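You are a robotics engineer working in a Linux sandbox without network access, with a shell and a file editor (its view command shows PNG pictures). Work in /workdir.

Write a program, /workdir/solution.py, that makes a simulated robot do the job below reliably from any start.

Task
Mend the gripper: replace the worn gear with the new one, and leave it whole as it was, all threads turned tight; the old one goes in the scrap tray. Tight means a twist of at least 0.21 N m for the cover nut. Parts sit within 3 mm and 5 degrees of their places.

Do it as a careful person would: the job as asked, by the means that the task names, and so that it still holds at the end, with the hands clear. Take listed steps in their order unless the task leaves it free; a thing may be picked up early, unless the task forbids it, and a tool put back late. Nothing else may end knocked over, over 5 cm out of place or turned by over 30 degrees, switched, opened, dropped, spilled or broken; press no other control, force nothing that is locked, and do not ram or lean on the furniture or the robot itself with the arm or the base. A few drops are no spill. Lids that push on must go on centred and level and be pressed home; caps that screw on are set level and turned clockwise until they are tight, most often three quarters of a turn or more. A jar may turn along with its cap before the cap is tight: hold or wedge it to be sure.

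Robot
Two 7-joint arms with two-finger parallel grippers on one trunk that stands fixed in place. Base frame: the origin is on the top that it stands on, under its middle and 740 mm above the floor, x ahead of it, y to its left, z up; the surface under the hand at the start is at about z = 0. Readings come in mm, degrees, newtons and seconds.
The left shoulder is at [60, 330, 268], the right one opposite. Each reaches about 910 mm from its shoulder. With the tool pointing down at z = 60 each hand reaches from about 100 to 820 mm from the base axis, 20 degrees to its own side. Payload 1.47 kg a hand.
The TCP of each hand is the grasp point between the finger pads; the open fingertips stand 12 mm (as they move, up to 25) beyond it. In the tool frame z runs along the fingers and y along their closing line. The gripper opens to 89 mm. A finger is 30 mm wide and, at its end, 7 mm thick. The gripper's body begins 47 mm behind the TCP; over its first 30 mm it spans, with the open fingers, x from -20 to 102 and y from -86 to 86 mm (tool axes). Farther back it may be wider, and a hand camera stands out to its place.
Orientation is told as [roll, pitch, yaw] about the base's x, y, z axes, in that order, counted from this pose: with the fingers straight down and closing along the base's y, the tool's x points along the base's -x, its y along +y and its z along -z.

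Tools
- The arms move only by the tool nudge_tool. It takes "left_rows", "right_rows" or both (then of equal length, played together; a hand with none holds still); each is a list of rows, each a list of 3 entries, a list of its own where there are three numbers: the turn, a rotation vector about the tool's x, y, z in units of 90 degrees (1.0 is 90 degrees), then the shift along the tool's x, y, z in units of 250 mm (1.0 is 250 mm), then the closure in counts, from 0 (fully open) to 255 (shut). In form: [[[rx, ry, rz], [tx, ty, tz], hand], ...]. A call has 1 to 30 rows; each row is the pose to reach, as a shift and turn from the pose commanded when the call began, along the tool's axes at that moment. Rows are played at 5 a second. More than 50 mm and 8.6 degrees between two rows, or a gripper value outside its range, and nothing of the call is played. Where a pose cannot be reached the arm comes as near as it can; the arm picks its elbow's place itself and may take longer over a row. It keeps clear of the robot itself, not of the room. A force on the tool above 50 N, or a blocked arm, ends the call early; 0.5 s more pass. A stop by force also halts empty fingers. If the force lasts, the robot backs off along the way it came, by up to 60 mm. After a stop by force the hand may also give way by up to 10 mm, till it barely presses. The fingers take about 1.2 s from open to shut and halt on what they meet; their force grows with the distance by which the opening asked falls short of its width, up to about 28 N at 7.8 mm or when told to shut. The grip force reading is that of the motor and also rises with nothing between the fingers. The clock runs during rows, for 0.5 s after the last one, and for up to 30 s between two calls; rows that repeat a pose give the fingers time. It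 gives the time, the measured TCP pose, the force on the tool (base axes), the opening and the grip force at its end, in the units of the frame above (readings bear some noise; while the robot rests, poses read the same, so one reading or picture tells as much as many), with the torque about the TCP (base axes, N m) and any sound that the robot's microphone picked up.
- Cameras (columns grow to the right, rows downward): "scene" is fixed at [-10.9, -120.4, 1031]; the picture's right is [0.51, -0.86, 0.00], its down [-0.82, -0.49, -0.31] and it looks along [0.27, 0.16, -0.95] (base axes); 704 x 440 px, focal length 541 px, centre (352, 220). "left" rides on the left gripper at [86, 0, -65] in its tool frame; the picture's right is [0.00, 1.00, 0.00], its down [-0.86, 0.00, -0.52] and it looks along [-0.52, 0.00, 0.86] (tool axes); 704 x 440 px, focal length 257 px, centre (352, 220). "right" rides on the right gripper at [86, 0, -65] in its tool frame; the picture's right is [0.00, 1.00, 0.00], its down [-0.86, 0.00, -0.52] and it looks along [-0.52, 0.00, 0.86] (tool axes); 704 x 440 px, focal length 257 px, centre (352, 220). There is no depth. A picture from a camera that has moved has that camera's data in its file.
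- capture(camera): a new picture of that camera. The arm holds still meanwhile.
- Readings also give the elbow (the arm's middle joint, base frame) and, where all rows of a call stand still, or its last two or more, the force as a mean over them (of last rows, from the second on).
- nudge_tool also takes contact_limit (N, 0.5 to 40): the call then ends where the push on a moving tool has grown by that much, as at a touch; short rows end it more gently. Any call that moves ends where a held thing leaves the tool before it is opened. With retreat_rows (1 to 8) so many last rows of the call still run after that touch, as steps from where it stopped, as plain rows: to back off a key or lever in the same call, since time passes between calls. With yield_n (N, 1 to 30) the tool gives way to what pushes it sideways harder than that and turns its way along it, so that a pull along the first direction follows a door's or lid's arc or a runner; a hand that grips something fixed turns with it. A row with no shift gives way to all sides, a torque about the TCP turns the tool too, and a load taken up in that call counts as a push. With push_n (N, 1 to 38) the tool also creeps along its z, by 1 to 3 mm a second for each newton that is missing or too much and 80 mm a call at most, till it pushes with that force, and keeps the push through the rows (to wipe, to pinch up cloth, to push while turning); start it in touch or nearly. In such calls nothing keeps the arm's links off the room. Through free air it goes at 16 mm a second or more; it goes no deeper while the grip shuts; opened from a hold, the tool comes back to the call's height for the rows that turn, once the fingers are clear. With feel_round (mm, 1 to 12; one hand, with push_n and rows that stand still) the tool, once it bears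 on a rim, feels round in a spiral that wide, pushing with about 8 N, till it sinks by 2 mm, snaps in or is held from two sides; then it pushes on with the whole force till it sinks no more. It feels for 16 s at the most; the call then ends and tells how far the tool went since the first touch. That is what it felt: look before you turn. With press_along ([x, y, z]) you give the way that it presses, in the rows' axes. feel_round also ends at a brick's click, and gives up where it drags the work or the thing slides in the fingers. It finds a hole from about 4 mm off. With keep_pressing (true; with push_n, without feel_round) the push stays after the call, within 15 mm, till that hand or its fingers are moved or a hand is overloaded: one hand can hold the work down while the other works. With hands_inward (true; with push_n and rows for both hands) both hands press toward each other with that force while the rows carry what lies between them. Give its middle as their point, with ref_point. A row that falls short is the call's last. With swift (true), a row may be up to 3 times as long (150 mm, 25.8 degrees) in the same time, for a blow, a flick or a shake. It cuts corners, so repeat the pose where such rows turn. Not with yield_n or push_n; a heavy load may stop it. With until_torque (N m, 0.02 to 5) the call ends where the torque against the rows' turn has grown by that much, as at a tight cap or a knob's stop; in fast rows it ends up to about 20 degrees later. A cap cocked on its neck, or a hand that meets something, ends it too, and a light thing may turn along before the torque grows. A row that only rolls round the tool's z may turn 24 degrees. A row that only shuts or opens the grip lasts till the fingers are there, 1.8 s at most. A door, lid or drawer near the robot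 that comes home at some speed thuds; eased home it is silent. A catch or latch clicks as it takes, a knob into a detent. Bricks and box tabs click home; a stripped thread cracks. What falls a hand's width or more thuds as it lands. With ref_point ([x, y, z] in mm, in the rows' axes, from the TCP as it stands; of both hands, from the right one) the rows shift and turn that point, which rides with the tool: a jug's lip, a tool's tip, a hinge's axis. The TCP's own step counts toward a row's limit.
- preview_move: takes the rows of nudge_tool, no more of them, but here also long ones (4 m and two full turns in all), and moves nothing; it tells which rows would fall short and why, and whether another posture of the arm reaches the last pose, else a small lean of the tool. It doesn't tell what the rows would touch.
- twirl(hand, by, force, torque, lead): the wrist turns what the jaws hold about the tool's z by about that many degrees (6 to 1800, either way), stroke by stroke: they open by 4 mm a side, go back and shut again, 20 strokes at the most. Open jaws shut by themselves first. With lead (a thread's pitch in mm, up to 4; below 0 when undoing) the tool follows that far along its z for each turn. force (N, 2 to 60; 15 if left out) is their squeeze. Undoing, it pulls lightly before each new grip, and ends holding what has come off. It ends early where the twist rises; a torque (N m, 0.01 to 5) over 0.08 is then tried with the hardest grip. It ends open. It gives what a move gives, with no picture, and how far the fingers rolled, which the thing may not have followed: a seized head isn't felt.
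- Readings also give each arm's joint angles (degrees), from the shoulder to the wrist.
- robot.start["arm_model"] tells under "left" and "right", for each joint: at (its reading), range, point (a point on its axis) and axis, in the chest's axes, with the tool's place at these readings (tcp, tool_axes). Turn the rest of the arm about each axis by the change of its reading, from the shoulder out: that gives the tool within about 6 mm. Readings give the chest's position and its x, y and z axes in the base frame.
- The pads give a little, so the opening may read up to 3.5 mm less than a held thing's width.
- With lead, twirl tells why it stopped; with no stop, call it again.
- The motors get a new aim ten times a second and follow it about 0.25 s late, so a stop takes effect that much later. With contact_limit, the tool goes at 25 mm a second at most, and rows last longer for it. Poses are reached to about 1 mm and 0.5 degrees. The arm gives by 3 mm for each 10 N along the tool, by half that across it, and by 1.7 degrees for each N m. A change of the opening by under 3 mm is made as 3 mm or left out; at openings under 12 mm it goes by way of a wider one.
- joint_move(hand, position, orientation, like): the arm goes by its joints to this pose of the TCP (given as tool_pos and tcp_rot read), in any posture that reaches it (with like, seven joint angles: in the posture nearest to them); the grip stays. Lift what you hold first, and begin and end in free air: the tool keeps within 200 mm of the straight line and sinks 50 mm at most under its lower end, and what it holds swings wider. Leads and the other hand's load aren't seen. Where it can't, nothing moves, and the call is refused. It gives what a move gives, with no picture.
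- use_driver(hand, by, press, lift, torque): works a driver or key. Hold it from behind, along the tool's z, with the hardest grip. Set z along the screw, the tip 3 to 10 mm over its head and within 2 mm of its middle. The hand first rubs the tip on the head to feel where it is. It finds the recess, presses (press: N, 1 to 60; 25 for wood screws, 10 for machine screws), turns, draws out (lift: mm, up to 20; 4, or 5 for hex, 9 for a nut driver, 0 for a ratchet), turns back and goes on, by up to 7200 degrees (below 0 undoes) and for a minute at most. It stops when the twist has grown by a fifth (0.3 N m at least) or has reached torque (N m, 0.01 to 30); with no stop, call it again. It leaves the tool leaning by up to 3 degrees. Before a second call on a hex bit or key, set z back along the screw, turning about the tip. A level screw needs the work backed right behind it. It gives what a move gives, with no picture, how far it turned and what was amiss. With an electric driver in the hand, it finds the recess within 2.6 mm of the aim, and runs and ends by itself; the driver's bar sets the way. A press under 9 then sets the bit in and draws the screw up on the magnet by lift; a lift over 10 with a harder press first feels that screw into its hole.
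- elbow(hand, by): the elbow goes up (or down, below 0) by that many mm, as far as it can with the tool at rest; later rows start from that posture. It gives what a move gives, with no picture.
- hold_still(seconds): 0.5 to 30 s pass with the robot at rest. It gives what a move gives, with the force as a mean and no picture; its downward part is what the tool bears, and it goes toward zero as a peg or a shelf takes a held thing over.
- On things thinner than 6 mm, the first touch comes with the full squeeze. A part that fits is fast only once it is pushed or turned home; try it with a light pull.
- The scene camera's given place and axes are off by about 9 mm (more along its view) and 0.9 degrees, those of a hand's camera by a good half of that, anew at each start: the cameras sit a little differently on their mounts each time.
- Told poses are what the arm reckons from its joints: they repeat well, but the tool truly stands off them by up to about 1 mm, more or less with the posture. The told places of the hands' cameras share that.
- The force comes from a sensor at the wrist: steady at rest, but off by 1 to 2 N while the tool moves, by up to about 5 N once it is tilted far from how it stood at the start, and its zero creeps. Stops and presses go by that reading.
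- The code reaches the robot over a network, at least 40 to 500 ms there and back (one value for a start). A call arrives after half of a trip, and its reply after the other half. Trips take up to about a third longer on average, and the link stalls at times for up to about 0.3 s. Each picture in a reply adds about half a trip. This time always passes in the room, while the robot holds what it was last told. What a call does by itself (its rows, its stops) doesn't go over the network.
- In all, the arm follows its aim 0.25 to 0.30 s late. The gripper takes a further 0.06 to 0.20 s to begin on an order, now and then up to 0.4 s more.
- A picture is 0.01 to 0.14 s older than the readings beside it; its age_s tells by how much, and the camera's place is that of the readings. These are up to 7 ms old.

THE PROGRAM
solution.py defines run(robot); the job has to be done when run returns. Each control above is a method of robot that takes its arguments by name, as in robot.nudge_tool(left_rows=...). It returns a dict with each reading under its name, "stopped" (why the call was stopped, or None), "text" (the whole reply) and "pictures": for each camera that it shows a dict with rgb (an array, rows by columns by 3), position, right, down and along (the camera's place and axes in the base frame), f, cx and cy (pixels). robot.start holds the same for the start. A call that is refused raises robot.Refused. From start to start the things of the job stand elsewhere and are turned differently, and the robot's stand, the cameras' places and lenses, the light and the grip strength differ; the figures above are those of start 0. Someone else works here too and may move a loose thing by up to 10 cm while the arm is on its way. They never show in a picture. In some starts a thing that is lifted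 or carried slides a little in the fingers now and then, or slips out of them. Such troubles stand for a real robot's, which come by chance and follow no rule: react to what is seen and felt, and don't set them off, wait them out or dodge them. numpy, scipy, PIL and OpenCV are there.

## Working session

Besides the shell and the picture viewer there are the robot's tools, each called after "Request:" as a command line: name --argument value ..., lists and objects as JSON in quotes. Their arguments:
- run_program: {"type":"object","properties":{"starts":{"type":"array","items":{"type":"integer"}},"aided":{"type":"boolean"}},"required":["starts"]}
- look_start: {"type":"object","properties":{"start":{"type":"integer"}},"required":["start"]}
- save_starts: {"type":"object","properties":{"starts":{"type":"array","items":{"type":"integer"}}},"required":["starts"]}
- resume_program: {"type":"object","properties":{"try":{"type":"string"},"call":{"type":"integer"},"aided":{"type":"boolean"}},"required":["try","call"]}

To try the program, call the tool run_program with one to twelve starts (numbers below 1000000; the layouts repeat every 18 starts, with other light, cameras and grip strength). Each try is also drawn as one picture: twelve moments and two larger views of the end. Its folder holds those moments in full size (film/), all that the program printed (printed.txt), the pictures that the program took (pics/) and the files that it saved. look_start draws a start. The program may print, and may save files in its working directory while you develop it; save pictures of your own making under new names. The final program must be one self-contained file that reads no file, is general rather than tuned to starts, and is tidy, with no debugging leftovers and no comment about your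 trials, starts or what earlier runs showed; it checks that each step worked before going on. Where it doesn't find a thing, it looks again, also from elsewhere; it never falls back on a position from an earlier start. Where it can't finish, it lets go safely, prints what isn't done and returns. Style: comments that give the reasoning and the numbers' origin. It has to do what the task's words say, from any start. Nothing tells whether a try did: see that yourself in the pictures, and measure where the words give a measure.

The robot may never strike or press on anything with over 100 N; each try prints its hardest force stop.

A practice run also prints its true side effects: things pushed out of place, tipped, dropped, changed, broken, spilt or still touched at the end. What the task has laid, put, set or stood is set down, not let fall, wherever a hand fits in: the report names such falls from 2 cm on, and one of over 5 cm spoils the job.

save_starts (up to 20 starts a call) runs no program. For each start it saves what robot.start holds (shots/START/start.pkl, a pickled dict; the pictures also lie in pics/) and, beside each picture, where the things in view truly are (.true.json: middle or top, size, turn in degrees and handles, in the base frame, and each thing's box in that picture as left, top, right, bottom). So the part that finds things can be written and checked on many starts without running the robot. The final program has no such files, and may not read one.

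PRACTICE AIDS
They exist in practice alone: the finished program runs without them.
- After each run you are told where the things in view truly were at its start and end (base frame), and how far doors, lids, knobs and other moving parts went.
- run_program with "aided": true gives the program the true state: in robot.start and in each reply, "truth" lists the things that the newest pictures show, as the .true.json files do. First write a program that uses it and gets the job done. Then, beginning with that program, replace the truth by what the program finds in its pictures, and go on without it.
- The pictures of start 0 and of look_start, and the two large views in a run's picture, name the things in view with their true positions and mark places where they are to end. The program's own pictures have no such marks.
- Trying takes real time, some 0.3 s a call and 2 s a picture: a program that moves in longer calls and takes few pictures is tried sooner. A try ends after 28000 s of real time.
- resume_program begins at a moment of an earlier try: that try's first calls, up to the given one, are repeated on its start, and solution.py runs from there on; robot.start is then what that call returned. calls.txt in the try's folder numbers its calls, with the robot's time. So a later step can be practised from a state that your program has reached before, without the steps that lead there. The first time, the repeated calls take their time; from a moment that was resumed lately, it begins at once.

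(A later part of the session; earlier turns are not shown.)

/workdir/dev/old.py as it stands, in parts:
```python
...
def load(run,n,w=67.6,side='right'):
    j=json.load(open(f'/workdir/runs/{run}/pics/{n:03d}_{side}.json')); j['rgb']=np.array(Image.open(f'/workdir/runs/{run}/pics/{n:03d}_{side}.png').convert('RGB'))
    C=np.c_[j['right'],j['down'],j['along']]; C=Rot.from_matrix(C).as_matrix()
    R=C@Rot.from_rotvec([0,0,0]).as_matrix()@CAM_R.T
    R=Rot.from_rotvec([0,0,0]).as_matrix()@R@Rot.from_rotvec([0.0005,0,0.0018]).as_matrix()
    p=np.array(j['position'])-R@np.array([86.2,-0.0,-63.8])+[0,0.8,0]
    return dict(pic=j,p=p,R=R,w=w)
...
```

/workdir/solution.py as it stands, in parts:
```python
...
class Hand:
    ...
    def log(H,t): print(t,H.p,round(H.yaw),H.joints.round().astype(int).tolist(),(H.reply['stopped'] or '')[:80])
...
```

```bash
cd /workdir && cat dev/fit0.py dev/kin.py dev/lib0.py dev/mont.py dev/last.sh; cat solution.py | tail -80
```

```text
import numpy as np, cv2, pickle, math
from scipy.spatial.transform import Rotation as Rot
from scipy.ndimage import map_coordinates
CAM_T=np.array([86.3,0,-64.5]); a=math.asin(0.517)
CAM_R=np.array([[0,1,0],[-math.cos(a),0,-math.sin(a)],[-math.sin(a),0,math.cos(a)]]).T
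def rz(d): return Rot.from_euler('z',d,degrees=True).as_matrix()
def camera(s,m):
    return s['R']@CAM_R@Rot.from_rotvec(np.radians(m[3:6])).as_matrix(), s['p']+s['R']@(CAM_T+m[:3])
def project(s,m,X):
    C,c=camera(s,m); x=(X-c)@C; u=x[:,:2]/x[:,2:]
    f=s['pic']['f']
    if len(m)>6: f=f*(1+m[6]/100); u=u*(1+m[7]/100*(u**2).sum(1,keepdims=True))
    return u*f+[351.5,219.5]
def line(a,b,out,n,kind):
    a,b=np.array(a,float),np.array(b,float); t=np.linspace(0.04,0.96,n)[:,None]
    return np.c_[a+(b-a)*t,np.tile((b-a)/np.linalg.norm(b-a),(n,1)),np.tile(out,(n,1)),np.full(n,kind)]
def rect(u0,u1,v0,v1,z,kind,n=(20,20)):
    return np.vstack([line([u0,v0,z],[u1,v0,z],[0,-1,0],n[0],kind),line([u0,v1,z],[u1,v1,z],[0,1,0],n[0],kind),line([u0,v0,z],[u0,v1,z],[-1,0,0],n[1],kind),line([u1,v0,z],[u1,v1,z],[1,0,0],n[1],kind)])
def circle(u,v,z,r,kind,n=24):
    t=np.arange(n)*2*np.pi/n; o=np.c_[np.cos(t),np.sin(t),0*t]
    return np.c_[[u,v,z]+r*o,-o[:,1],o[:,0],0*t,o,np.full(n,kind)]
def hidden(c,X,boxes):
    d=X-c; d[np.abs(d)<1e-9]=1e-9; h=np.zeros(len(X),bool)
    for lo,hi in boxes:
        t0=(np.array(lo)-c)/d; t1=(np.array(hi)-c)/d
        a=np.minimum(t0,t1).max(1); b=np.maximum(t0,t1).min(1)
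        h|=(a<b)&(a<0.995)&(b>0)
    return h
def ext(w): return np.interp(w,[0,19,33,54,70,89],[25,25,24.5,21.9,18.5,12.1])
def fingers(w):
    e=ext(w); B=[]
    for s in (1,-1):
        for x,y0,y1,z0,z1 in ((17,w/2-1,w/2+10,e-25,e+1.5),(18,w/2-1,w/2+16,e-45,e-20),(20,min(w/2,35)-1,90,-70,e-38)):
            B.append(([-x,min(s*y0,s*y1),z0],[x,max(s*y0,s*y1),z1]))
    return B
W={1:np.array([-1,0,1.]),2:np.array([1,0,-1.])}
def search(s,m,E,pose,boxes,rng):
    Ro,to=pose; X=E[:,:3]@Ro.T+to
    u=project(s,m,X); t=project(s,m,X+0.1*E[:,3:6]@Ro.T)-u; o=project(s,m,X+0.1*E[:,6:9]@Ro.T)-u
    n=np.c_[t[:,1],-t[:,0]]; n/=np.linalg.norm(n,axis=1)[:,None]; n*=np.sign((n*o).sum(1))[:,None]
    C,c=camera(s,m)
    ok=~hidden(Ro.T@(c-to),E[:,:3],boxes)&~hidden(CAM_T+m[:3],(X-s['p'])@s['R'],fingers(s['w']))&(u[:,0]>4)&(u[:,0]<700)&(u[:,1]>4)&(u[:,1]<425)
    k=np.arange(-rng-1,rng+1.01,0.25); tt=np.c_[-n[:,1],n[:,0]]
    if 'img' not in s: s['img']=cv2.GaussianBlur(s['pic']['rgb'].astype(np.float32),(0,0),0.6)
    pr=0
    for j in (-1,0,1):
        q=u[:,None]+k[None,:,None]*n[:,None]+j*tt[:,None]
        pr=pr+np.stack([map_coordinates(s['img'][...,ch],[q[...,1],q[...,0]],order=1,mode='nearest') for ch in range(3)],-1)/3
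    g=pr[:,:-4]-pr[:,4:]; kk=k[2:-2]
    sc=np.linalg.norm(g,axis=2)
    for kind,w in W.items(): sc[E[:,9]==kind]=(g@w)[E[:,9]==kind]
    i=sc[:,1:-1].argmax(1)+1; r=np.arange(len(E)); a,b,c_=sc[r,i-1],sc[r,i],sc[r,i+1]
    ok&=(b>=a)&(b>=c_)&(b>4)
    d=kk[i]+0.25*0.5*(a-c_)/np.minimum(a-2*b+c_,-1e-6)
    return u+d[:,None]*n,n,ok,b
def solve(shots,x,unpack,prior,ranges=(14,8,4,2.5,2,2),verbose=False):
    x=np.array(x,float); x0=x.copy()
    for rng in ranges:
        M=[search(s,*unpack(x,i),rng) for i,s in enumerate(shots)]
        def res(x):
            out=[]
            for i,(s,(u,n,ok,b)) in enumerate(zip(shots,M)):
                m,E,(Ro,to),_=unpack(x,i); out.append(((project(s,m,E[ok,:3]@Ro.T+to)-u[ok])*n[ok]).sum(1))
            return np.concatenate(out)
        r=res(x); J=np.stack([(res(x+1e-3*e)-r)/1e-3 for e in np.eye(len(x))],1); dx=0*x
        for it in range(8):
            e=r+J@dx; sg=max(0.25,rng/2*0.6**it if rng>3 else 0); w=1/(1+(e/sg)**2)
            dx=-np.linalg.solve(J.T@(w[:,None]*J)+np.diag(prior),J.T@(w*r)+prior*(x-x0))
        x=x+dx
    e=res(x)
    return x,e,M
def draw(s,m,E,pose,M=None,sc=2):
    im=cv2.resize(s['pic']['rgb'],None,fx=sc,fy=sc,interpolation=cv2.INTER_CUBIC); u=project(s,m,E[:,:3]@pose[0].T+pose[1])
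    for i,p in enumerate(u):
        col=(255,0,255) if M is None or M[2][i] else (0,0,255)
        cv2.circle(im,tuple(((p+.5)*sc-.5).round().astype(int)),1,col,-1)
    return im
import numpy as np, pickle
from scipy.spatial.transform import Rotation as Rot
class Kin:
    def __init__(s, m, chest=(0,0,268.)):
        s.at=np.array(m['at']); s.P=np.array(m['point'])+chest; s.A=np.array(m['axis']); s.A/=np.linalg.norm(s.A,axis=1)[:,None]
        s.tcp=np.array(m['tcp'])+chest; s.R=np.array(m['tool_axes']).T; s.rng=np.array(m['range'])
    def fk(s,q):
        R=np.eye(3); t=np.zeros(3); P=[];A=[]
        for i in range(7):
            P.append(R@s.P[i]+t); A.append(R@s.A[i])
            Ri=Rot.from_rotvec(s.A[i]*np.radians(q[i]-s.at[i])).as_matrix()
            t=t+R@(s.P[i]-Ri@s.P[i]); R=R@Ri
        return R@s.tcp+t,R@s.R,np.array(P),np.array(A)
    def ik(s,p,Rt,q,it=100):
        q=np.array(q,float)
        for _ in range(it):
            x,R,P,A=s.fk(q)
            e=np.r_[p-x,200*Rot.from_matrix(Rt@R.T).as_rotvec()]
            if np.linalg.norm(e)<0.05: return q
            J=np.r_[np.cross(A,x-P).T,200*A.T]
            for k in range(3):
                dq=np.degrees(J.T@np.linalg.solve(J@J.T+25*np.eye(6),e))
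                bad=((q<=s.rng[:,0])&(dq<0))|((q>=s.rng[:,1])&(dq>0))
                if not bad.any(): break
                J[:,bad]=0
            dq*=min(1,15/np.abs(dq).max())
            q=np.clip(q+dq,s.rng[:,0],s.rng[:,1])
        return None
if __name__=='__main__':
    np.set_printoptions(precision=1,suppress=True)
    d=pickle.load(open('/workdir/shots/0/start.pkl','rb'))
    K=Kin(d['arm_model']['left'])
    print(K.fk([36.7, -65.4, -44.6, 181.0, -44.8, 64.7, -142.3]))
    print(K.fk([0,0,0,0,0,0,0]))
    for q4 in (181,175,170,160):
        x,R,P,A=K.fk([0,0,0,q4,0,0,0]); print(q4,np.linalg.norm(P[4]-P[0]))
    rng=np.random.default_rng(0)
    for r in (120,140,160,180,200):
        sols=[]
        for k in range(25):
            q=K.ik(np.array([60+r,330,35.]),np.diag([-1,1,-1.]),rng.uniform(K.rng[:,0],K.rng[:,1]))
            if q is not None: sols.append(q)
        print(r,len(sols))
        for q in sols[:8]: 
            P=K.fk(q)[2]; print('   ',q,'elbow',P[3],'wrist',P[4])
import numpy as np, math, pickle
from scipy.spatial.transform import Rotation as Rot
R0 = np.diag([-1.0, 1.0, -1.0])
def rpy_to_R(rpy):
    return Rot.from_euler('xyz', rpy, degrees=True).as_matrix() @ R0
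def R_to_rpy(R):
    return Rot.from_matrix(R @ R0).as_euler('xyz', degrees=True)
class Arm:
    def __init__(s, robot, side):
        s.robot=robot; s.side=side; s.grip=0
        s.take(robot.start)
        s.cp=s.p.copy(); s.cR=s.R.copy()
    def take(s, r):
        s.r=r
        s.p=np.array(r[s.side+'_tool_pos'],float); s.R=rpy_to_R(r[s.side+'_tcp_rot'])
        s.F=np.array(r[s.side+'_contact_force'],float); s.T=np.array(r[s.side+'_wrist_torque'],float)
        s.w=r[s.side+'_gripper_width']; s.q=r[s.side+'_joint angles']
    def log(s,tag=''):
        r=s.r
        print(tag,s.side,'t',r['t'],'p',s.p,'rot',r[s.side+'_tcp_rot'],'F',s.F,'T',s.T,'w',s.w,'gf',r[s.side+'_grip_force'],'q7',s.q[6],(r['stopped'] or '')[:40],flush=True)
    def rows(s,p,R,step=40,ang=8,grip=None,n=None):
        d=s.cR.T@(np.array(p,float)-s.cp); rv=np.degrees(Rot.from_matrix(s.cR.T@R).as_rotvec())
        if n is None: n=max(1,math.ceil(np.linalg.norm(d)/step),math.ceil(np.linalg.norm(rv)/ang))
        g=s.grip if grip is None else grip
        return [[list(rv*k/n/90),list(d*k/n/250),g] for k in range(1,n+1)]
    def move(s,p,R=None,step=40,ang=8,grip=None,hold=0,**kw):
        R=s.cR if R is None else R
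        p=np.array(p,float)
        if grip is not None: s.grip=grip
        while True:
            rows=s.rows(p,R,step,ang)
            if len(rows)+hold<=30: break
            rows=rows[:25]
            r=s.robot.nudge_tool(**{s.side+'_rows':rows},**kw); s.take(r)
            s.cp=s.cp+s.cR@np.array(rows[-1][1])*250; s.cR=s.cR@Rot.from_rotvec(np.radians(np.array(rows[-1][0])*90)).as_matrix()
            if r['stopped']:
                s.cp=s.p.copy(); s.cR=s.R.copy(); return r
        rows+= [rows[-1]]*hold
        r=s.robot.nudge_tool(**{s.side+'_rows':rows},**kw); s.take(r)
        if r['stopped']: s.cp=s.p.copy(); s.cR=s.R.copy()
        else: s.cp=p.copy(); s.cR=R.copy()
        return r
    def sync(s):
        s.cp=s.p.copy(); s.cR=s.R.copy()
    def pic(s):
        r=s.robot.capture(camera=s.side); return r
def cam_pose(pos, look, yaw=0):
    """tool pose so that the hand camera is at pos and looks at 'look' (picture right = +y rotated by yaw)"""
    a=np.array(look,float)-np.array(pos,float); a/=np.linalg.norm(a)
    y=np.array([-math.sin(math.radians(yaw)),math.cos(math.radians(yaw)),0]); y-=a*(a@y); y/=np.linalg.norm(y)
    d=np.cross(a,y)
    C=np.c_[y,d,a]; Ct=np.c_[[0,1,0],[-0.8556,0,-0.5176],[-0.5176,0,0.8556]]
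    R=C@Ct.T; R=Rot.from_matrix(R).as_matrix()
    return np.array(pos)-R@np.array([86,0,-65.]),R

def head(r): 
    print('   TEXT:',' | '.join(l for l in r['text'].split('\n') if not l.startswith(('left_','right_','chest','t:','right joints','left joints'))))
def tr(r,name):
    print('   TRUE',[(t['name'],t['centre'],t['yaw'],t['tilt']) for t in r['truth'] if any(n in t['name'] for n in name.split(',')) and 'centre' in t])
def settle(A,p,R,n=3,verbose=False):
    for k in range(n):
        e=np.array(p)-A.p; er=Rot.from_matrix(R@A.R.T).as_rotvec()
        if verbose: print('   err',e.round(2),np.degrees(er).round(2))
        if np.abs(e).max()<0.15 and np.degrees(np.abs(er).max())<0.15: break
        A.move(A.cp+e,Rot.from_rotvec(er).as_matrix()@A.cR,hold=1)
    A.cp=np.array(p,float); A.cR=R.copy()
import sys
from PIL import Image
# usage: mont.py out cols scale [crop l,t,r,b or -] files...
out,cols,sc,crop=sys.argv[1],int(sys.argv[2]),float(sys.argv[3]),sys.argv[4]
ims=[Image.open(f).convert('RGB') for f in sys.argv[5:]]
if crop!='-': ims=[i.crop(tuple(map(int,crop.split(',')))) for i in ims]
ims=[i.resize((int(i.width*sc),int(i.height*sc)),Image.BICUBIC) for i in ims]
w=max(i.width for i in ims);h=max(i.height for i in ims)
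W=Image.new('RGB',(w*cols,h*((len(ims)+cols-1)//cols)))
for k,i in enumerate(ims): W.paste(i,(w*(k%cols),h*(k//cols)))
W.save(out)
#!/bin/bash
# prints printed.txt of all runs of the newest call
cd /workdir/runs; n=$(ls | sort | tail -1 | cut -d_ -f1); for d in $(ls -d ${n}_* | sort -V); do echo "== $d"; cat $d/printed.txt | cut -c1-${1:-200}; done
        rows = [[(to_rotvec(self.aim_R.T @ R) / 90).tolist(),
                 (self.aim_R.T @ (p - self.aim_p) / 250).tolist(), self.closure] for p, R in poses]
        self.read(self.robot.nudge_tool(**{self.side + "_rows": rows}, **options))
        stopped = self.reply["stopped"]
        end_p, end_R = poses[-1]
        line = end_p - self.aim_p
        if not stopped and np.linalg.norm(self.p - end_p) < 5:
            self.aim_p, self.aim_R = end_p.copy(), end_R.copy()
        elif stopped and "on the row's line" in stopped and apart(line, (0, 0)) < 2:
            self.aim_p[2] = self.p[2]
        else:
            self.trust_reading()
        return stopped

    def follow(self, places, yaw=None, pitch=0.0, step=30.0, **options):
        """Along straight lines through the places, turning to yaw on the way; pitch leans
        the tool about the fingers' closing line. Returns why it stopped, or None."""
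        start_yaw = self.yaw + wrap(bearing(self.aim_R[:, 1]) - 90 - self.yaw)
        turn = 0.0 if yaw is None else yaw - start_yaw
        lean = to_rotvec((rot_z(start_yaw) @ DOWN).T @ self.aim_R)
        end_lean = lean if pitch is None else np.array([0, pitch, 0])
        corners = np.array([self.aim_p, *places], float)
        lengths = np.r_[0, np.cumsum(np.linalg.norm(np.diff(corners, axis=0), axis=1) + 1e-6)]
        # A row may turn by 8.6 degrees at the most.
        count = max(1, math.ceil(lengths[-1] / step),
                    math.ceil((abs(turn) + np.linalg.norm(end_lean - lean)) / 8))
        poses = []
        for share in np.arange(1, count + 1) / count:
            p = np.array([np.interp(share * lengths[-1], lengths, corners[:, i]) for i in range(3)])
            R = rot_z(start_yaw + share * turn) @ DOWN @ from_rotvec(lean + share * (end_lean - lean))
            poses.append((p, R))
        poses.append(poses[-1])         # the arm lags by a row and more
        for first in range(0, len(poses), 20):      # 20 rows stay under half a turn
            stopped = self.play(poses[first:first + 20], **options)
            if stopped:
                return stopped
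        return None

    def set_opening(self, opening):
        self.closure = round(255 * (1 - opening / FULL_OPENING))
        self.play([(self.aim_p, self.aim_R)] * 2)

    def swing_wrist(self, outward):
        """Changes the posture, high up and out to the arm's own side, where nothing stands."""
        spot = at_height(self.shoulder + rot_z(20 * self.sign) @ [300, 0, 0], HIGH + 40)
        self.follow([at_height(self.p, HIGH + 40), spot], min(self.yaws_at(spot), key=lambda y: abs(y - self.yaw)))
        yaw = self.sign * (20 + 90)
        like = [-10, 0, -15, 130, 160, -50, 90] if outward else [-20, -30, 0, 120, 0, 90, -90]
        self.read(self.robot.joint_move(hand=self.side, position=spot.tolist(),
                                        orientation=[0, 0, yaw], like=like))
        self.trust_reading()


import pickle
def run(robot):
    L=Hand(robot,'left'); A=Hand(robot,'right')
    T={t['name']:t for t in robot.start['truth']}
    rec=[]
    def shot(H,tag):
        r=robot.capture(camera=H.side)
        rec.append(dict(tag=tag,side=H.side,pic=r['pictures'][H.side],p=H.p,R=H.R,w=H.opening,q=H.joints,truth=r['truth']))
    def log(H,t): print(t,H.p,round(H.yaw),H.joints.round().astype(int).tolist(),(H.reply['stopped'] or '')[:80])
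    for H in (L,A):
        tgt=np.array([260,190*H.sign,HIGH])
        y=min(H.yaws_at(tgt,0,5),key=lambda y:abs(wrap(y)))
        H.follow([at_height(H.p,max(H.p[2],HIGH-30)),tgt],y,step=40)
    for H in (L,A): shot(H,'survey')
    log(L,'L'); log(A,'R')
    for t in rec[0]['truth']+rec[1]['truth']: T.setdefault(t['name'],t)
    g=np.array(T['new gear']['centre']); c=np.array(T['gripper cover']['centre'])
    if not L.reaches(g):
        A.follow([np.array([340,-430,HIGH])],min(A.yaws_at(np.array([340,-430,HIGH])),key=lambda y:abs(y-A.yaw)),step=40)
        L.swing_wrist(True); log(L,'flip')
        y=min(L.yaws_at(g),key=lambda y:abs(wrap(y-bearing(g-L.shoulder)-120)))
        L.follow([at_height(g,200)],y); shot(L,'g200'); L.set_opening(36)
        L.follow([at_height(g,80)]); shot(L,'g80');  log(L,'g80')
        L.follow([at_height(g,52)]); log(L,'g52'); robot.capture(camera='scene')
        L.follow([at_height(g,130),at_height(c,130)],min(L.yaws_at(c),key=lambda y:abs(y-L.yaw))); log(L,'fix')
        L.swing_wrist(False); log(L,'back')
    pickle.dump(rec,open('rec.pkl','wb'))
```

View /workdir/start0/pics/000_scene.png

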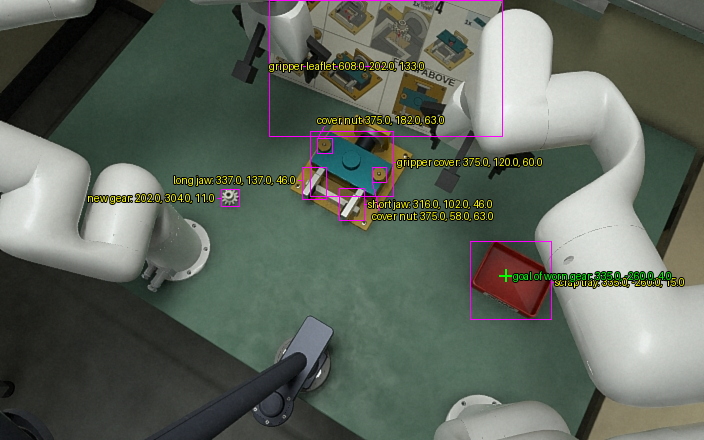

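```bash
cd /workdir && ls runs/013_start1 runs/013_start1/pics; cat runs/013_start1/printed.txt | cut -c1-220; cat runs/013_start1/calls.txt | cut -c1-200; python3 dev/mont.py /tmp/m.png 2 1 - runs/013_start1/pics/*left.png runs/013_start1/pics/*right.png
```

```text
runs/013_start1:
calls.txt
film
film.png
pics
printed.txt
rec.pkl
solution.py

runs/013_start1/pics:
000_left.json
000_left.png
000_right.json
000_right.png
000_scene.json
000_scene.png
003_left.json
003_left.png
004_right.json
004_right.png
013_left.json
013_left.png
017_left.json
017_left.png
019_scene.json
019_scene.png
L [259.5 189.5 380.1] 5 [36, -44, 0, 128, 0, 96, -139] 
R [ 259.6 -189.7  380. ] 0 [78, -50, -22, 127, -17, 100, -120] 
flip [392.3 344.6 593. ] 70 [1, -63, -14, 142, 63, 40, -83] stopped (left hand): the force on the tool passed its limit at 55 N (the reading
g80 [152.3 224.5 103.5] 74 [96, -115, -58, 181, -57, 114, -9] 
g52 [152.6 224.1 101.3] 74 [96, -116, -59, 181, -58, 115, -9] 
fix [142.8 225.7 116.8] 74 [94, -112, -50, 181, -49, 110, -10] stopped in row 3 (left hand): the arm was blocked (forearm on something outside)
back [140.  227.  134.7] 74 [96, -108, -43, 178, -42, 108, -11] stopped (left hand): the arm was blocked (forearm on something outside); the com
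1 2.4 s nudge_tool
2 4.1 s nudge_tool
3 4.2 s capture
4 4.3 s capture
5 6.7 s nudge_tool
6 9.5 s nudge_tool
7 12.4 s joint_move
8 18.0 s nudge_tool
9 19.4 s nudge_tool
10 19.5 s capture
11 21.4 s nudge_tool
12 23.5 s nudge_tool
13 23.6 s capture
14 24.5 s nudge_tool
15 24.6 s capture
16 26.6 s nudge_tool
17 27.7 s nudge_tool
18 28.7 s joint_move
```

View /workdir/runs/013_start1/film.png

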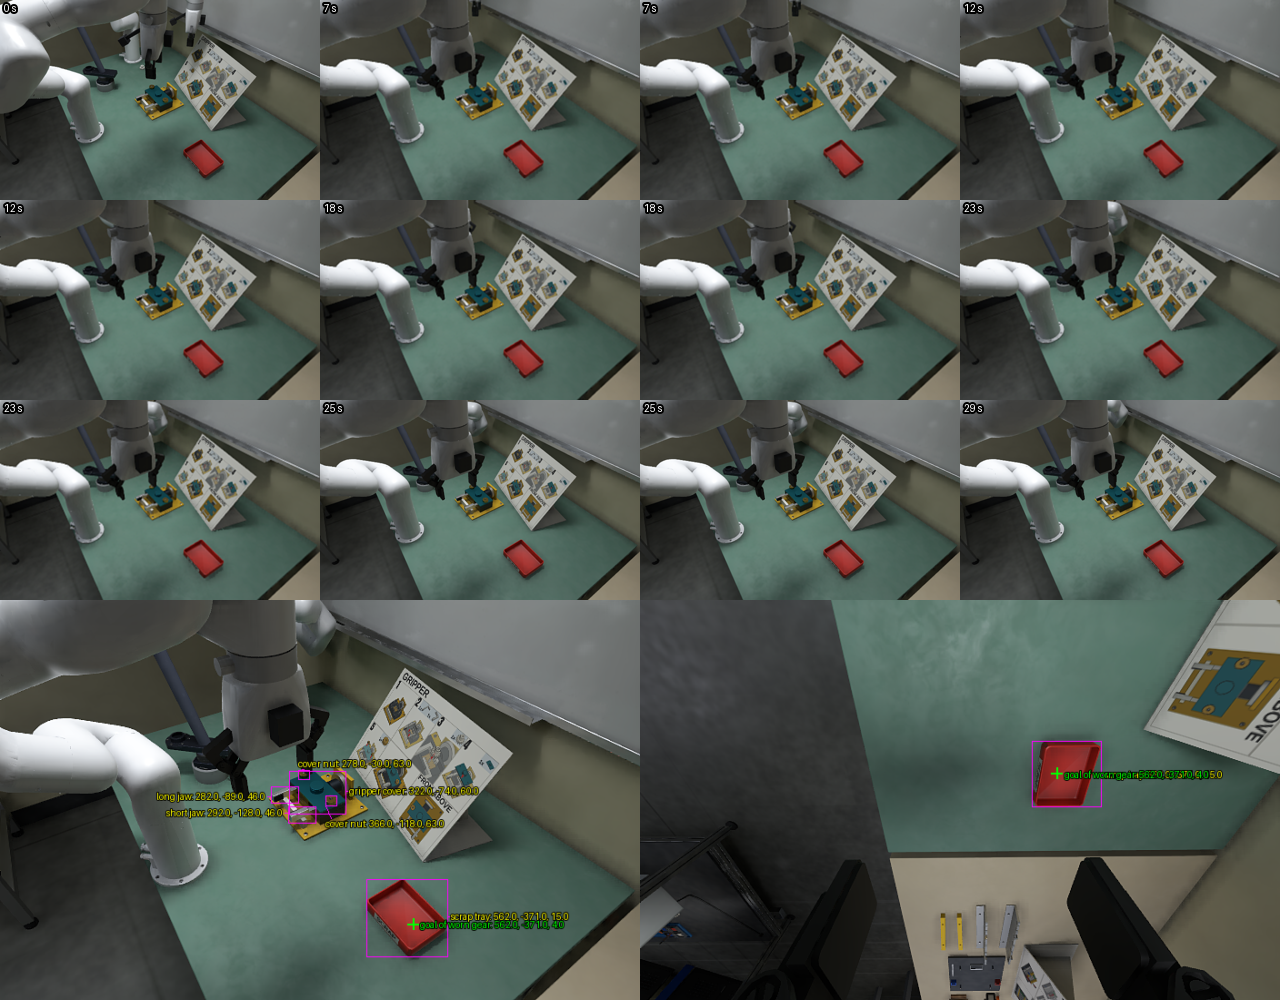

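```bash
cd /workdir && python3 dev/mont.py /tmp/m.png 2 1 - runs/013_start1/pics/003_left.png runs/013_start1/pics/004_right.png runs/013_start7/pics/003_left.png runs/013_start7/pics/004_right.png runs/013_start13/pics/003_left.png runs/013_start13/pics/004_right.png
python3 - <<'E'
import json,glob,math
for s in range(18):
    T={}
    for f in glob.glob(f'/workdir/shots/{s}/**/*.true.json',recursive=True):
        d=json.load(open(f))
        d=d if isinstance(d,list) else d.get('things',d)
        for t in d: T.setdefault(t['name'],t)
    if s==0: print(T['gripper leaflet'], list(T))
    g=lambda n:(T[n].get('centre'),T[n].get('yaw')) if n in T else None
    print(s,g('gripper cover'),g('gripper leaflet'),g('new gear'),g('scrap tray'))
E
```

```text
{'name': 'gripper leaflet', 'centre': [608.0, 202.0, 133.0], 'size': [420.0, 193.0, 265.0], 'yaw': -84.0, 'tilt': 0, 'foot_top_z': [0.0, 265.0], 'box': [269, 0, 502, 136]} ['short jaw', 'long jaw', 'new gear', 'gripper cover', 'cover nut', 'grip scrap', 'gripper leaflet', 'scrap tray']
0 ([375.0, 120.0, 60.0], -90.0) ([608.0, 202.0, 133.0], -84.0) ([202.0, 304.0, 11.0], -178.0) ([335.0, -260.0, 15.0], -90.0)
1 ([322.0, -74.0, 60.0], -45.0) ([566.0, 13.0, 133.0], -58.0) ([153.0, 227.0, 11.0], 8.0) ([562.0, -371.0, 15.0], -45.0)
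2 ([275.0, 120.0, 60.0], -90.0) ([512.0, 87.0, 133.0], -88.0) ([285.0, 369.0, 11.0], 107.0) None
3 ([275.0, 120.0, 60.0], -90.0) ([558.0, 19.0, 133.0], -88.0) ([361.0, 267.0, 11.0], -174.0) None
4 ([275.0, 120.0, 60.0], -90.0) ([527.0, 45.0, 133.0], -92.0) ([322.0, 532.0, 11.0], -122.0) None
5 ([275.0, 120.0, 60.0], -90.0) ([551.0, 1.0, 133.0], -93.0) ([332.0, 354.0, 11.0], 125.0) ([235.0, -260.0, 15.0], -90.0)
6 ([275.0, 120.0, 60.0], -90.0) ([513.0, 62.0, 133.0], -81.0) ([265.0, 478.0, 11.0], -93.0) None
7 ([275.0, 120.0, 60.0], -90.0) ([512.0, -12.0, 133.0], -101.0) ([244.0, 457.0, 11.0], -163.0) ([235.0, -260.0, 15.0], -90.0)
8 ([275.0, 120.0, 60.0], -90.0) ([510.0, 209.0, 133.0], -76.0) ([272.0, 245.0, 11.0], -80.0) None
9 ([375.0, 120.0, 60.0], -90.0) ([603.0, 234.0, 133.0], -74.0) ([256.0, 338.0, 11.0], 20.0) ([335.0, -260.0, 15.0], -90.0)
10 ([275.0, 120.0, 60.0], -90.0) ([548.0, 56.0, 133.0], -85.0) ([365.0, 341.0, 11.0], 43.0) ([235.0, -260.0, 15.0], -90.0)
11 ([375.0, 120.0, 60.0], -90.0) ([612.0, 53.0, 133.0], -94.0) None ([335.0, -260.0, 15.0], -90.0)
12 ([375.0, 120.0, 60.0], -90.0) ([590.0, 6.0, 133.0], -110.0) ([397.0, 278.0, 11.0], 144.0) ([335.0, -260.0, 15.0], -90.0)
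13 ([225.0, 170.0, 60.0], -90.0) ([440.0, 273.0, 133.0], -81.0) ([218.0, 417.0, 11.0], 174.0) None
14 ([375.0, 120.0, 60.0], -90.0) ([609.0, 114.0, 133.0], -87.0) ([268.0, 311.0, 11.0], -1.0) ([335.0, -260.0, 15.0], -90.0)
15 ([275.0, 170.0, 60.0], -90.0) ([516.0, 267.0, 133.0], -82.0) ([253.0, 401.0, 11.0], 114.0) None
16 ([375.0, 120.0, 60.0], -90.0) ([609.0, 77.0, 133.0], -102.0) ([446.0, 615.0, 11.0], -159.0) ([335.0, -260.0, 15.0], -90.0)
17 ([275.0, 120.0, 60.0], -90.0) ([544.0, -6.0, 133.0], -89.0) ([208.0, 364.0, 11.0], -133.0) NoneTraceback (most recent call last):
  File "/workdir/dev/mont.py", line 5, in <module>
    ims=[Image.open(f).convert('RGB') for f in sys.argv[5:]]
         ~~~~~~~~~~^^^
    fp = builtins.open(filename, "rb")
FileNotFoundError: [Errno 2] No such file or directory: 'runs/013_start7/pics/003_left.png'
```

View /tmp/m.png

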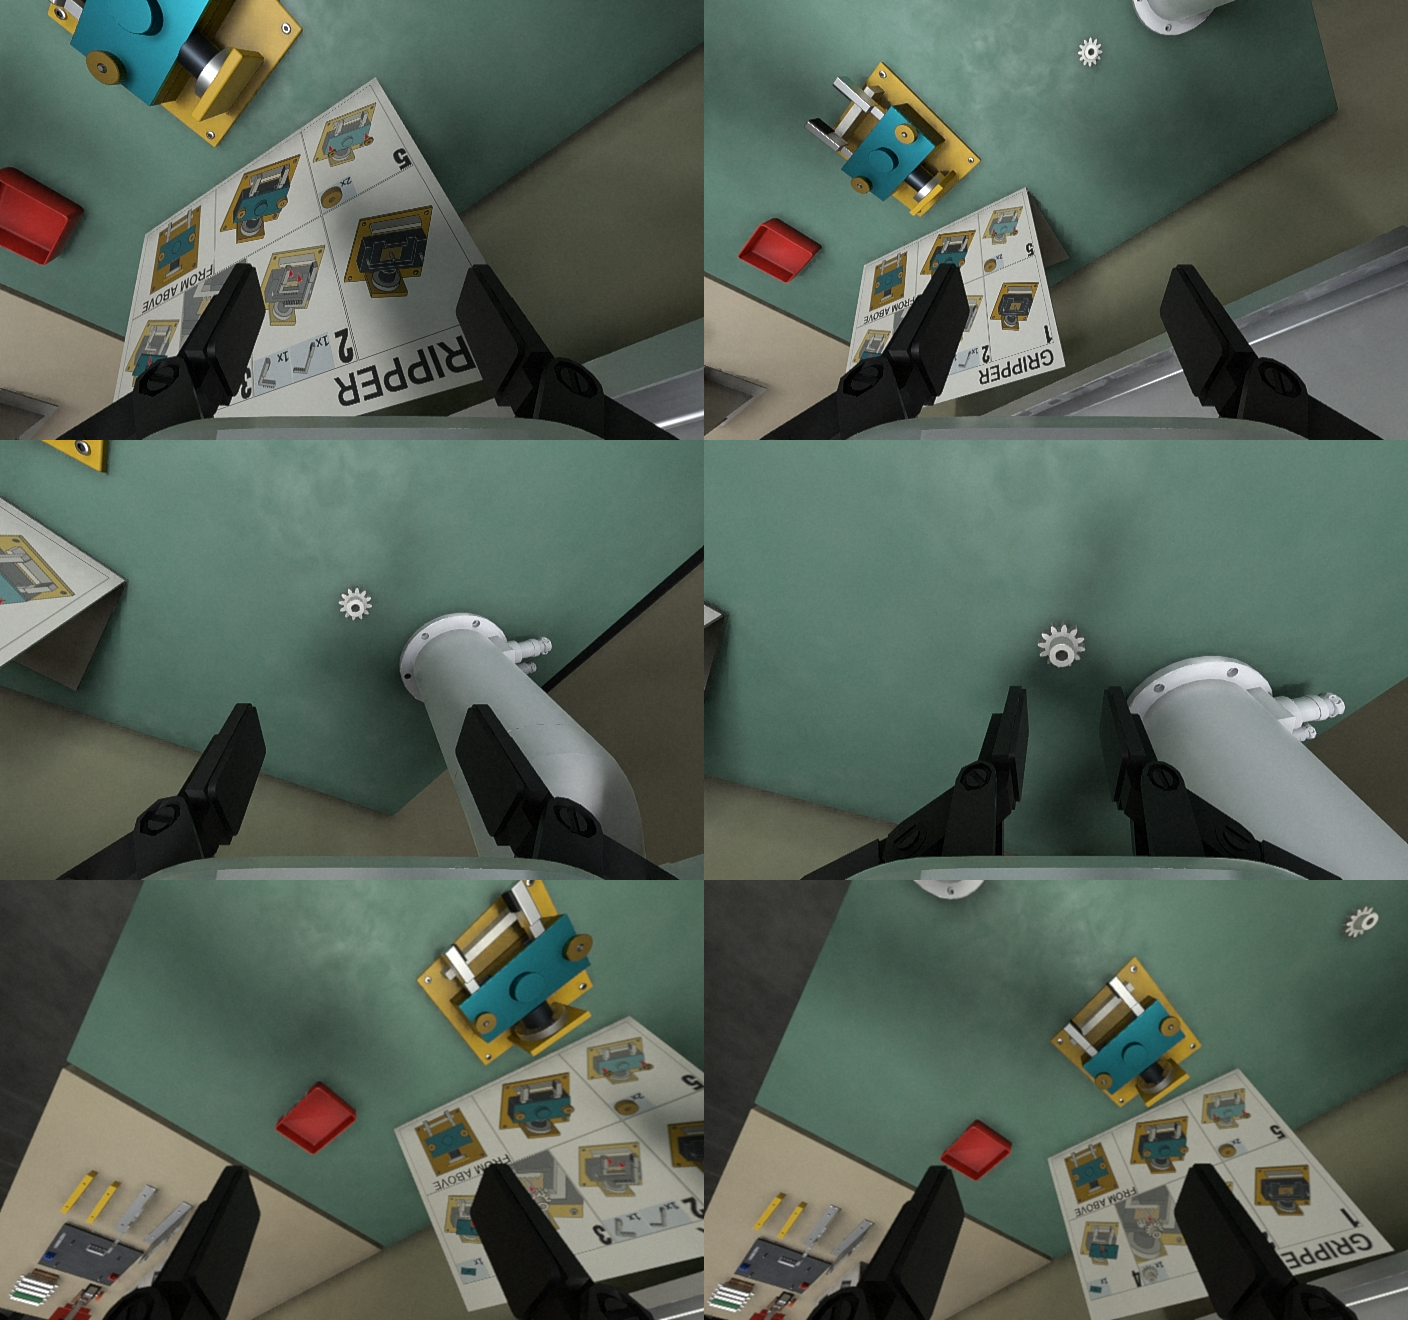

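```bash
cd /workdir && ls runs/005_start0/pics/*right.png runs/006_start0/pics/*right.png | tr '\n' ' '; cat dev/old.py; python3 dev/mont.py /tmp/m.png 4 0.9 152,60,552,400 $(ls runs/005_start0/pics/*right.png | tail -8) $(ls runs/006_start0/pics/*right.png | tail -12 | head -8)
```

```text
runs/005_start0/pics/066_right.png runs/005_start0/pics/069_right.png runs/005_start0/pics/072_right.png runs/005_start0/pics/076_right.png runs/005_start0/pics/089_right.png runs/005_start0/pics/096_right.png runs/005_start0/pics/099_right.png runs/005_start0/pics/101_right.png runs/005_start0/pics/105_right.png runs/005_start0/pics/109_right.png runs/005_start0/pics/111_right.png runs/005_start0/pics/113_right.png runs/005_start0/pics/115_right.png runs/005_start0/pics/118_right.png runs/006_start0/pics/126_right.png runs/006_start0/pics/128_right.png runs/006_start0/pics/130_right.png runs/006_start0/pics/132_right.png runs/006_start0/pics/136_right.png runs/006_start0/pics/138_right.png runs/006_start0/pics/140_right.png runs/006_start0/pics/143_right.png runs/006_start0/pics/145_right.png runs/006_start0/pics/148_right.png runs/006_start0/pics/150_right.png runs/006_start0/pics/153_right.png runs/006_start0/pics/155_right.png runs/006_start0/pics/157_right.png runs/006_start0/pics/160_right.png runs/006_start0/pics/167_right.png runs/006_start0/pics/169_right.png runs/006_start0/pics/172_right.png runs/006_start0/pics/180_right.png runs/006_start0/pics/182_right.png import sys; sys.path.insert(0,'/workdir/dev')
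from fit0 import *
from PIL import Image
import json
np.set_printoptions(precision=2,suppress=True,linewidth=200)
MR=np.array([4.49,2.09,-5.15,0.61,-0.23,0.33])
def load(run,n,w=67.6,side='right'):
    j=json.load(open(f'/workdir/runs/{run}/pics/{n:03d}_{side}.json')); j['rgb']=np.array(Image.open(f'/workdir/runs/{run}/pics/{n:03d}_{side}.png').convert('RGB'))
    C=np.c_[j['right'],j['down'],j['along']]; C=Rot.from_matrix(C).as_matrix()
    R=C@Rot.from_rotvec([0,0,0]).as_matrix()@CAM_R.T
    R=Rot.from_rotvec([0,0,0]).as_matrix()@R@Rot.from_rotvec([0.0005,0,0.0018]).as_matrix()
    p=np.array(j['position'])-R@np.array([86.2,-0.0,-63.8])+[0,0.8,0]
    return dict(pic=j,p=p,R=R,w=w)
def ortho(s,m,pose,z,half,res):
    g=np.arange(-half,half,res); V,U=np.meshgrid(g,g); X=np.c_[U.ravel(),V.ravel(),np.full(U.size,z)]@pose[0].T+pose[1]
    u=project(s,m,X).reshape(*U.shape,2).astype(np.float32)
    return cv2.remap(s['pic']['rgb'],u[...,0],u[...,1],cv2.INTER_CUBIC)
def grid(im,half,res,step=5):
    im=im.copy()
    for t in np.arange(-(half//step)*step,half,step):
        k=int(round((t+half)/res)); 
        if 0<=k<im.shape[0]: im[k,::6]=(255,0,255) if t else (255,0,0); im[::6,k]=(255,0,255) if t else (255,0,0)
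    return im
```

View /tmp/m.png

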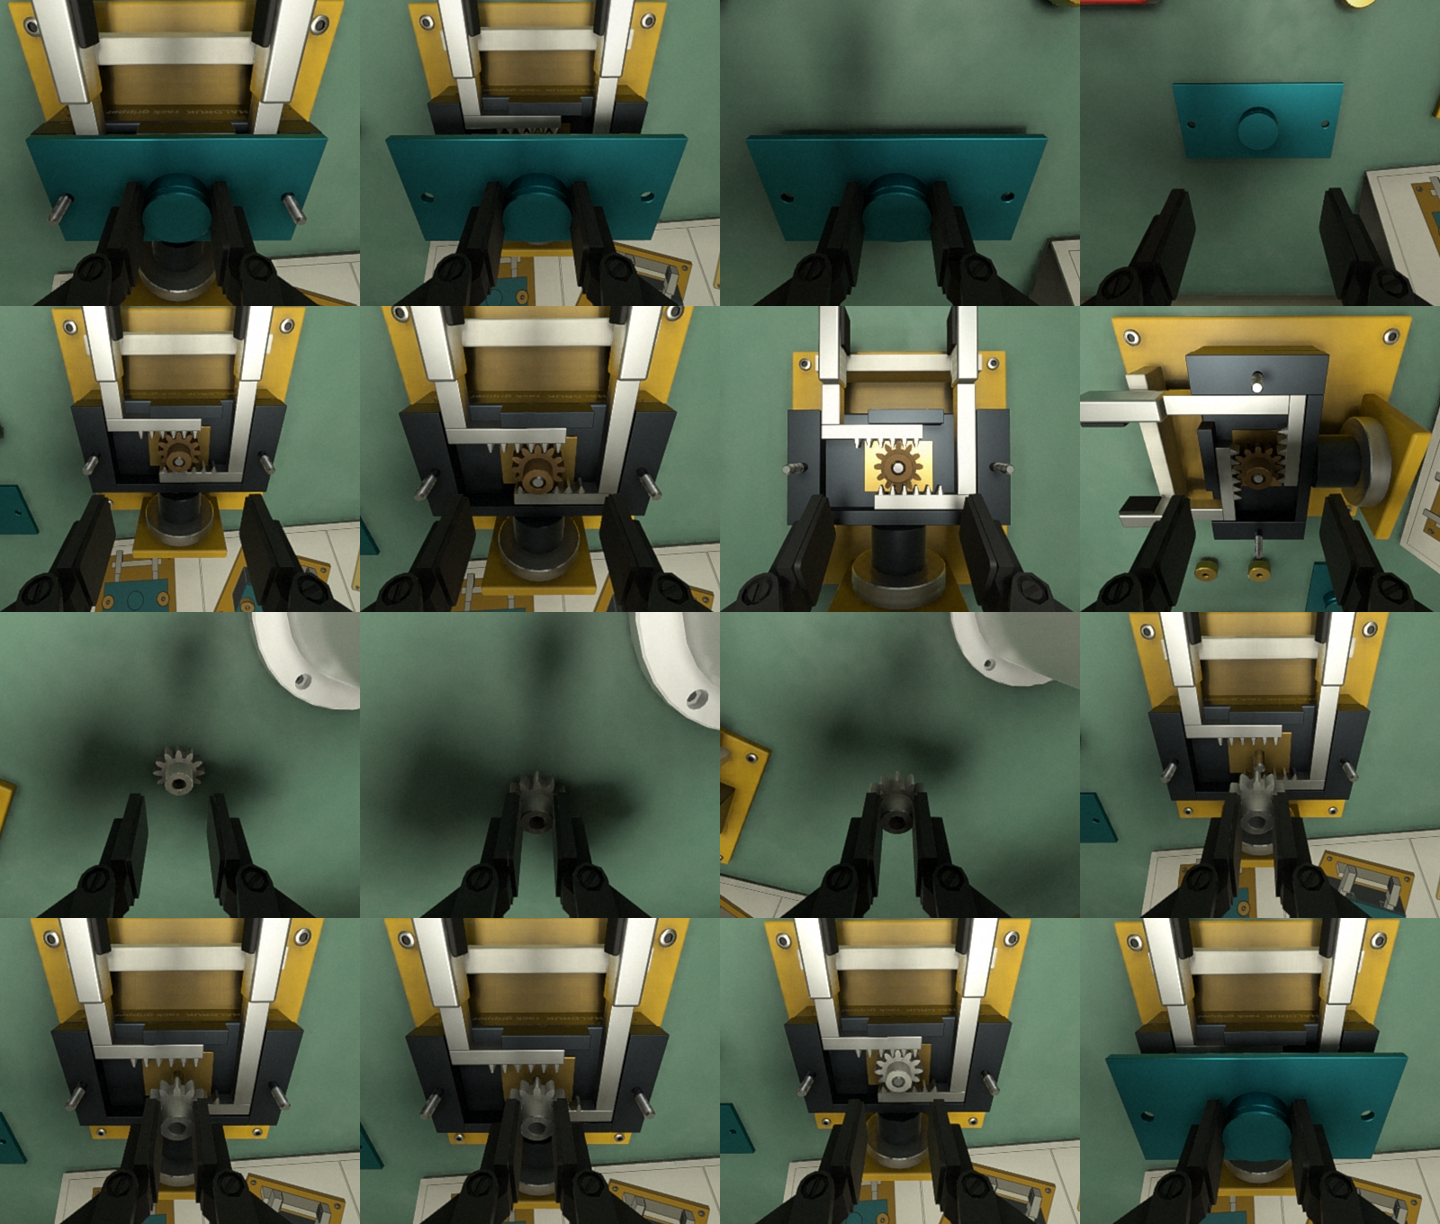

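```bash
cd /workdir && cat > /tmp/c.py <<'E'
import pickle,json,glob,numpy as np,cv2
np.set_printoptions(precision=2,suppress=True,linewidth=200)
def feats(rgb):
    L=np.log(cv2.GaussianBlur(rgb.astype(np.float32),(0,0),1.0)+6)
    return np.dstack([L[...,1]-L[...,0],L[...,1]-L[...,2],L[...,1]])
def proj(p,X):
    C=np.c_[p['right'],p['down'],p['along']]; x=(np.array(X)-p['position'])@C
    return x[:2]/x[2]*p['f']+[351.5,219.5]
for s in range(18):
    d=pickle.load(open(f'shots/{s}/start.pkl','rb'))
    for side in ('left',):
        p=d['pictures'][side]; F=feats(p['rgb'])
        m=(F[...,0]>0.08)&(F[...,0]<0.7)&(F[...,1]>-0.05)&(F[...,2]>np.log(40))
        t=np.median(F[m],0)
        mm=m&(np.abs(F[...,0]-t[0])<0.2)
        T=json.load(open(glob.glob(f'shots/{s}/**/*{side}.true.json',recursive=True)[0]))
        out=''
        for th in T:
            if th['name'] in('new gear','scrap tray','cover nut','gripper cover'):
                c=np.array(th['centre'],float)
                if th['name']=='gripper cover': c=c+[0,0,11]
                if th['name']=='cover nut': c=c+[8,0,8]
                if th['name']=='new gear': c=c+[9,0,-1]
                u=proj(p,c).round().astype(int)
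                if 0<=u[0]<704 and 0<=u[1]<440: out+=f" {th['name'][-4:]}{F[u[1],u[0]]-t}"
        Ct=np.c_[p['right'],p['down'],p['along']]
        print(s,f"f{p['f']:.0f}",t,np.percentile(F[mm][:,:2]-t[:2],[1,99],axis=0).T.ravel(),out)
E
python3 /tmp/c.py
```

```text
Traceback (most recent call last):
  File "/tmp/c.py", line 19, in <module>
    if th['name'] in('new gear','scrap tray','cover nut','gripper cover'):
       ~~^^^^^^^^
TypeError: string indices must be integers, not 'str'
```

```bash
cd /workdir && sed -i "s/for th in T:/for th in T['things']:/" /tmp/c.py && python3 /tmp/c.py
```

```text
0 f257 [0.31 0.12 4.56] [-0.17  0.04 -0.06  0.04]  over[ 0.86 -0.23  0.22]  nut[-0.31  0.33  0.45]  nut[-0.2   0.2   0.02]
1 f257 [0.26 0.1  4.65] [-0.18  0.04 -0.09  0.06]  over[ 0.86 -0.22  0.26]  nut[-0.1   0.06  0.2 ] tray[-1.4  -0.02 -0.75]
2 f257 [0.28 0.11 4.44] [-0.2   0.04 -0.11  0.24]  gear[-0.22 -0.08  0.07]
3 f257 [0.24 0.18 4.62] [-0.15  0.04 -0.06  0.05]  gear[-0.26 -0.09  0.56] over[ 0.85 -0.23  0.05]  nut[-0.44  0.62  0.24]  nut[-0.42  0.57 -0.22]
4 f257 [0.29 0.09 4.68] [-0.19  0.04 -0.06  0.06]  gear[-0.26 -0.05  0.17] over[ 0.87 -0.22 -0.09]  nut[-0.39  0.43  0.07]  nut[-0.31  0.34 -0.18]
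5 f257 [0.19 0.16 4.45] [-0.07  0.04 -0.03  0.05]  gear[-0.24 -0.1   0.4 ] over[ 0.83 -0.23 -0.01]  nut[-0.39  0.93 -0.54]  nut[ 0.49  0.64 -1.15]
6 f257 [0.24 0.14 4.43] [-0.11  0.04 -0.03  0.05]  gear[-0.25 -0.09  0.37]  nut[-0.41  0.8  -0.49]
7 f257 [0.22 0.15 4.76] [-0.11  0.04 -0.03  0.06]  gear[-0.24 -0.05  0.09]  nut[-0.45  0.69 -0.3 ]
8 f257 [0.29 0.12 4.48] [-0.17  0.04 -0.1   0.05]  gear[-0.26 -0.1   0.69] over[ 0.88 -0.22  0.08]  nut[-0.45  0.55  0.4 ]  nut[-0.36  0.43 -0.08]
9 f257 [0.28 0.14 4.63] [-0.18  0.05 -0.11  0.06]  over[ 0.91 -0.22 -0.11]  nut[ 0.32 -0.13 -0.09]
10 f257 [0.25 0.14 4.67] [-0.15  0.04 -0.05  0.05]  gear[-0.02 -0.    0.06]
11 f257 [0.27 0.11 4.45] [-0.15  0.05 -0.06  0.05]  over[ 0.9  -0.22  0.2 ]  nut[-0.41  0.47  0.43]  nut[-0.35  0.41 -0.1 ]
12 f257 [0.29 0.09 4.35] [-0.18  0.04 -0.06  0.06]  gear[-0.24 -0.07 -0.03] over[ 0.9  -0.23  0.38]  nut[-0.37  0.24  0.62]  nut[-0.42  0.37 -0.04]
13 f257 [0.25 0.09 4.72] [-0.15  0.05 -0.07  0.05]  gear[-0.13 -0.03 -0.36] over[ 0.85 -0.22  0.01]  nut[ 0.44 -0.15  0.04]
14 f257 [0.19 0.18 4.74] [-0.1   0.04 -0.05  0.05]  over[ 0.82 -0.22  0.06]  nut[-0.41  0.49  0.11]
15 f257 [0.23 0.12 4.71] [-0.12  0.04 -0.05  0.04]  gear[-0.25 -0.09  0.58] over[ 0.84 -0.22  0.16]  nut[-0.43  0.56  0.48]  nut[-0.45  0.6  -0.09]
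16 f257 [0.25 0.16 4.57] [-0.12  0.05 -0.06  0.07]  gear[-0.25 -0.08  0.04] over[ 0.77 -0.22 -0.16]  nut[-0.47  0.64 -0.11]  nut[-0.46  0.69 -0.26]
17 f257 [0.23 0.12 4.68] [-0.1   0.03 -0.04  0.05]  gear[-0.23 -0.09  0.14] over[ 0.85 -0.22  0.01]  nut[-0.31  0.53 -0.48]  nut[-0.01  0.59 -0.94]
```

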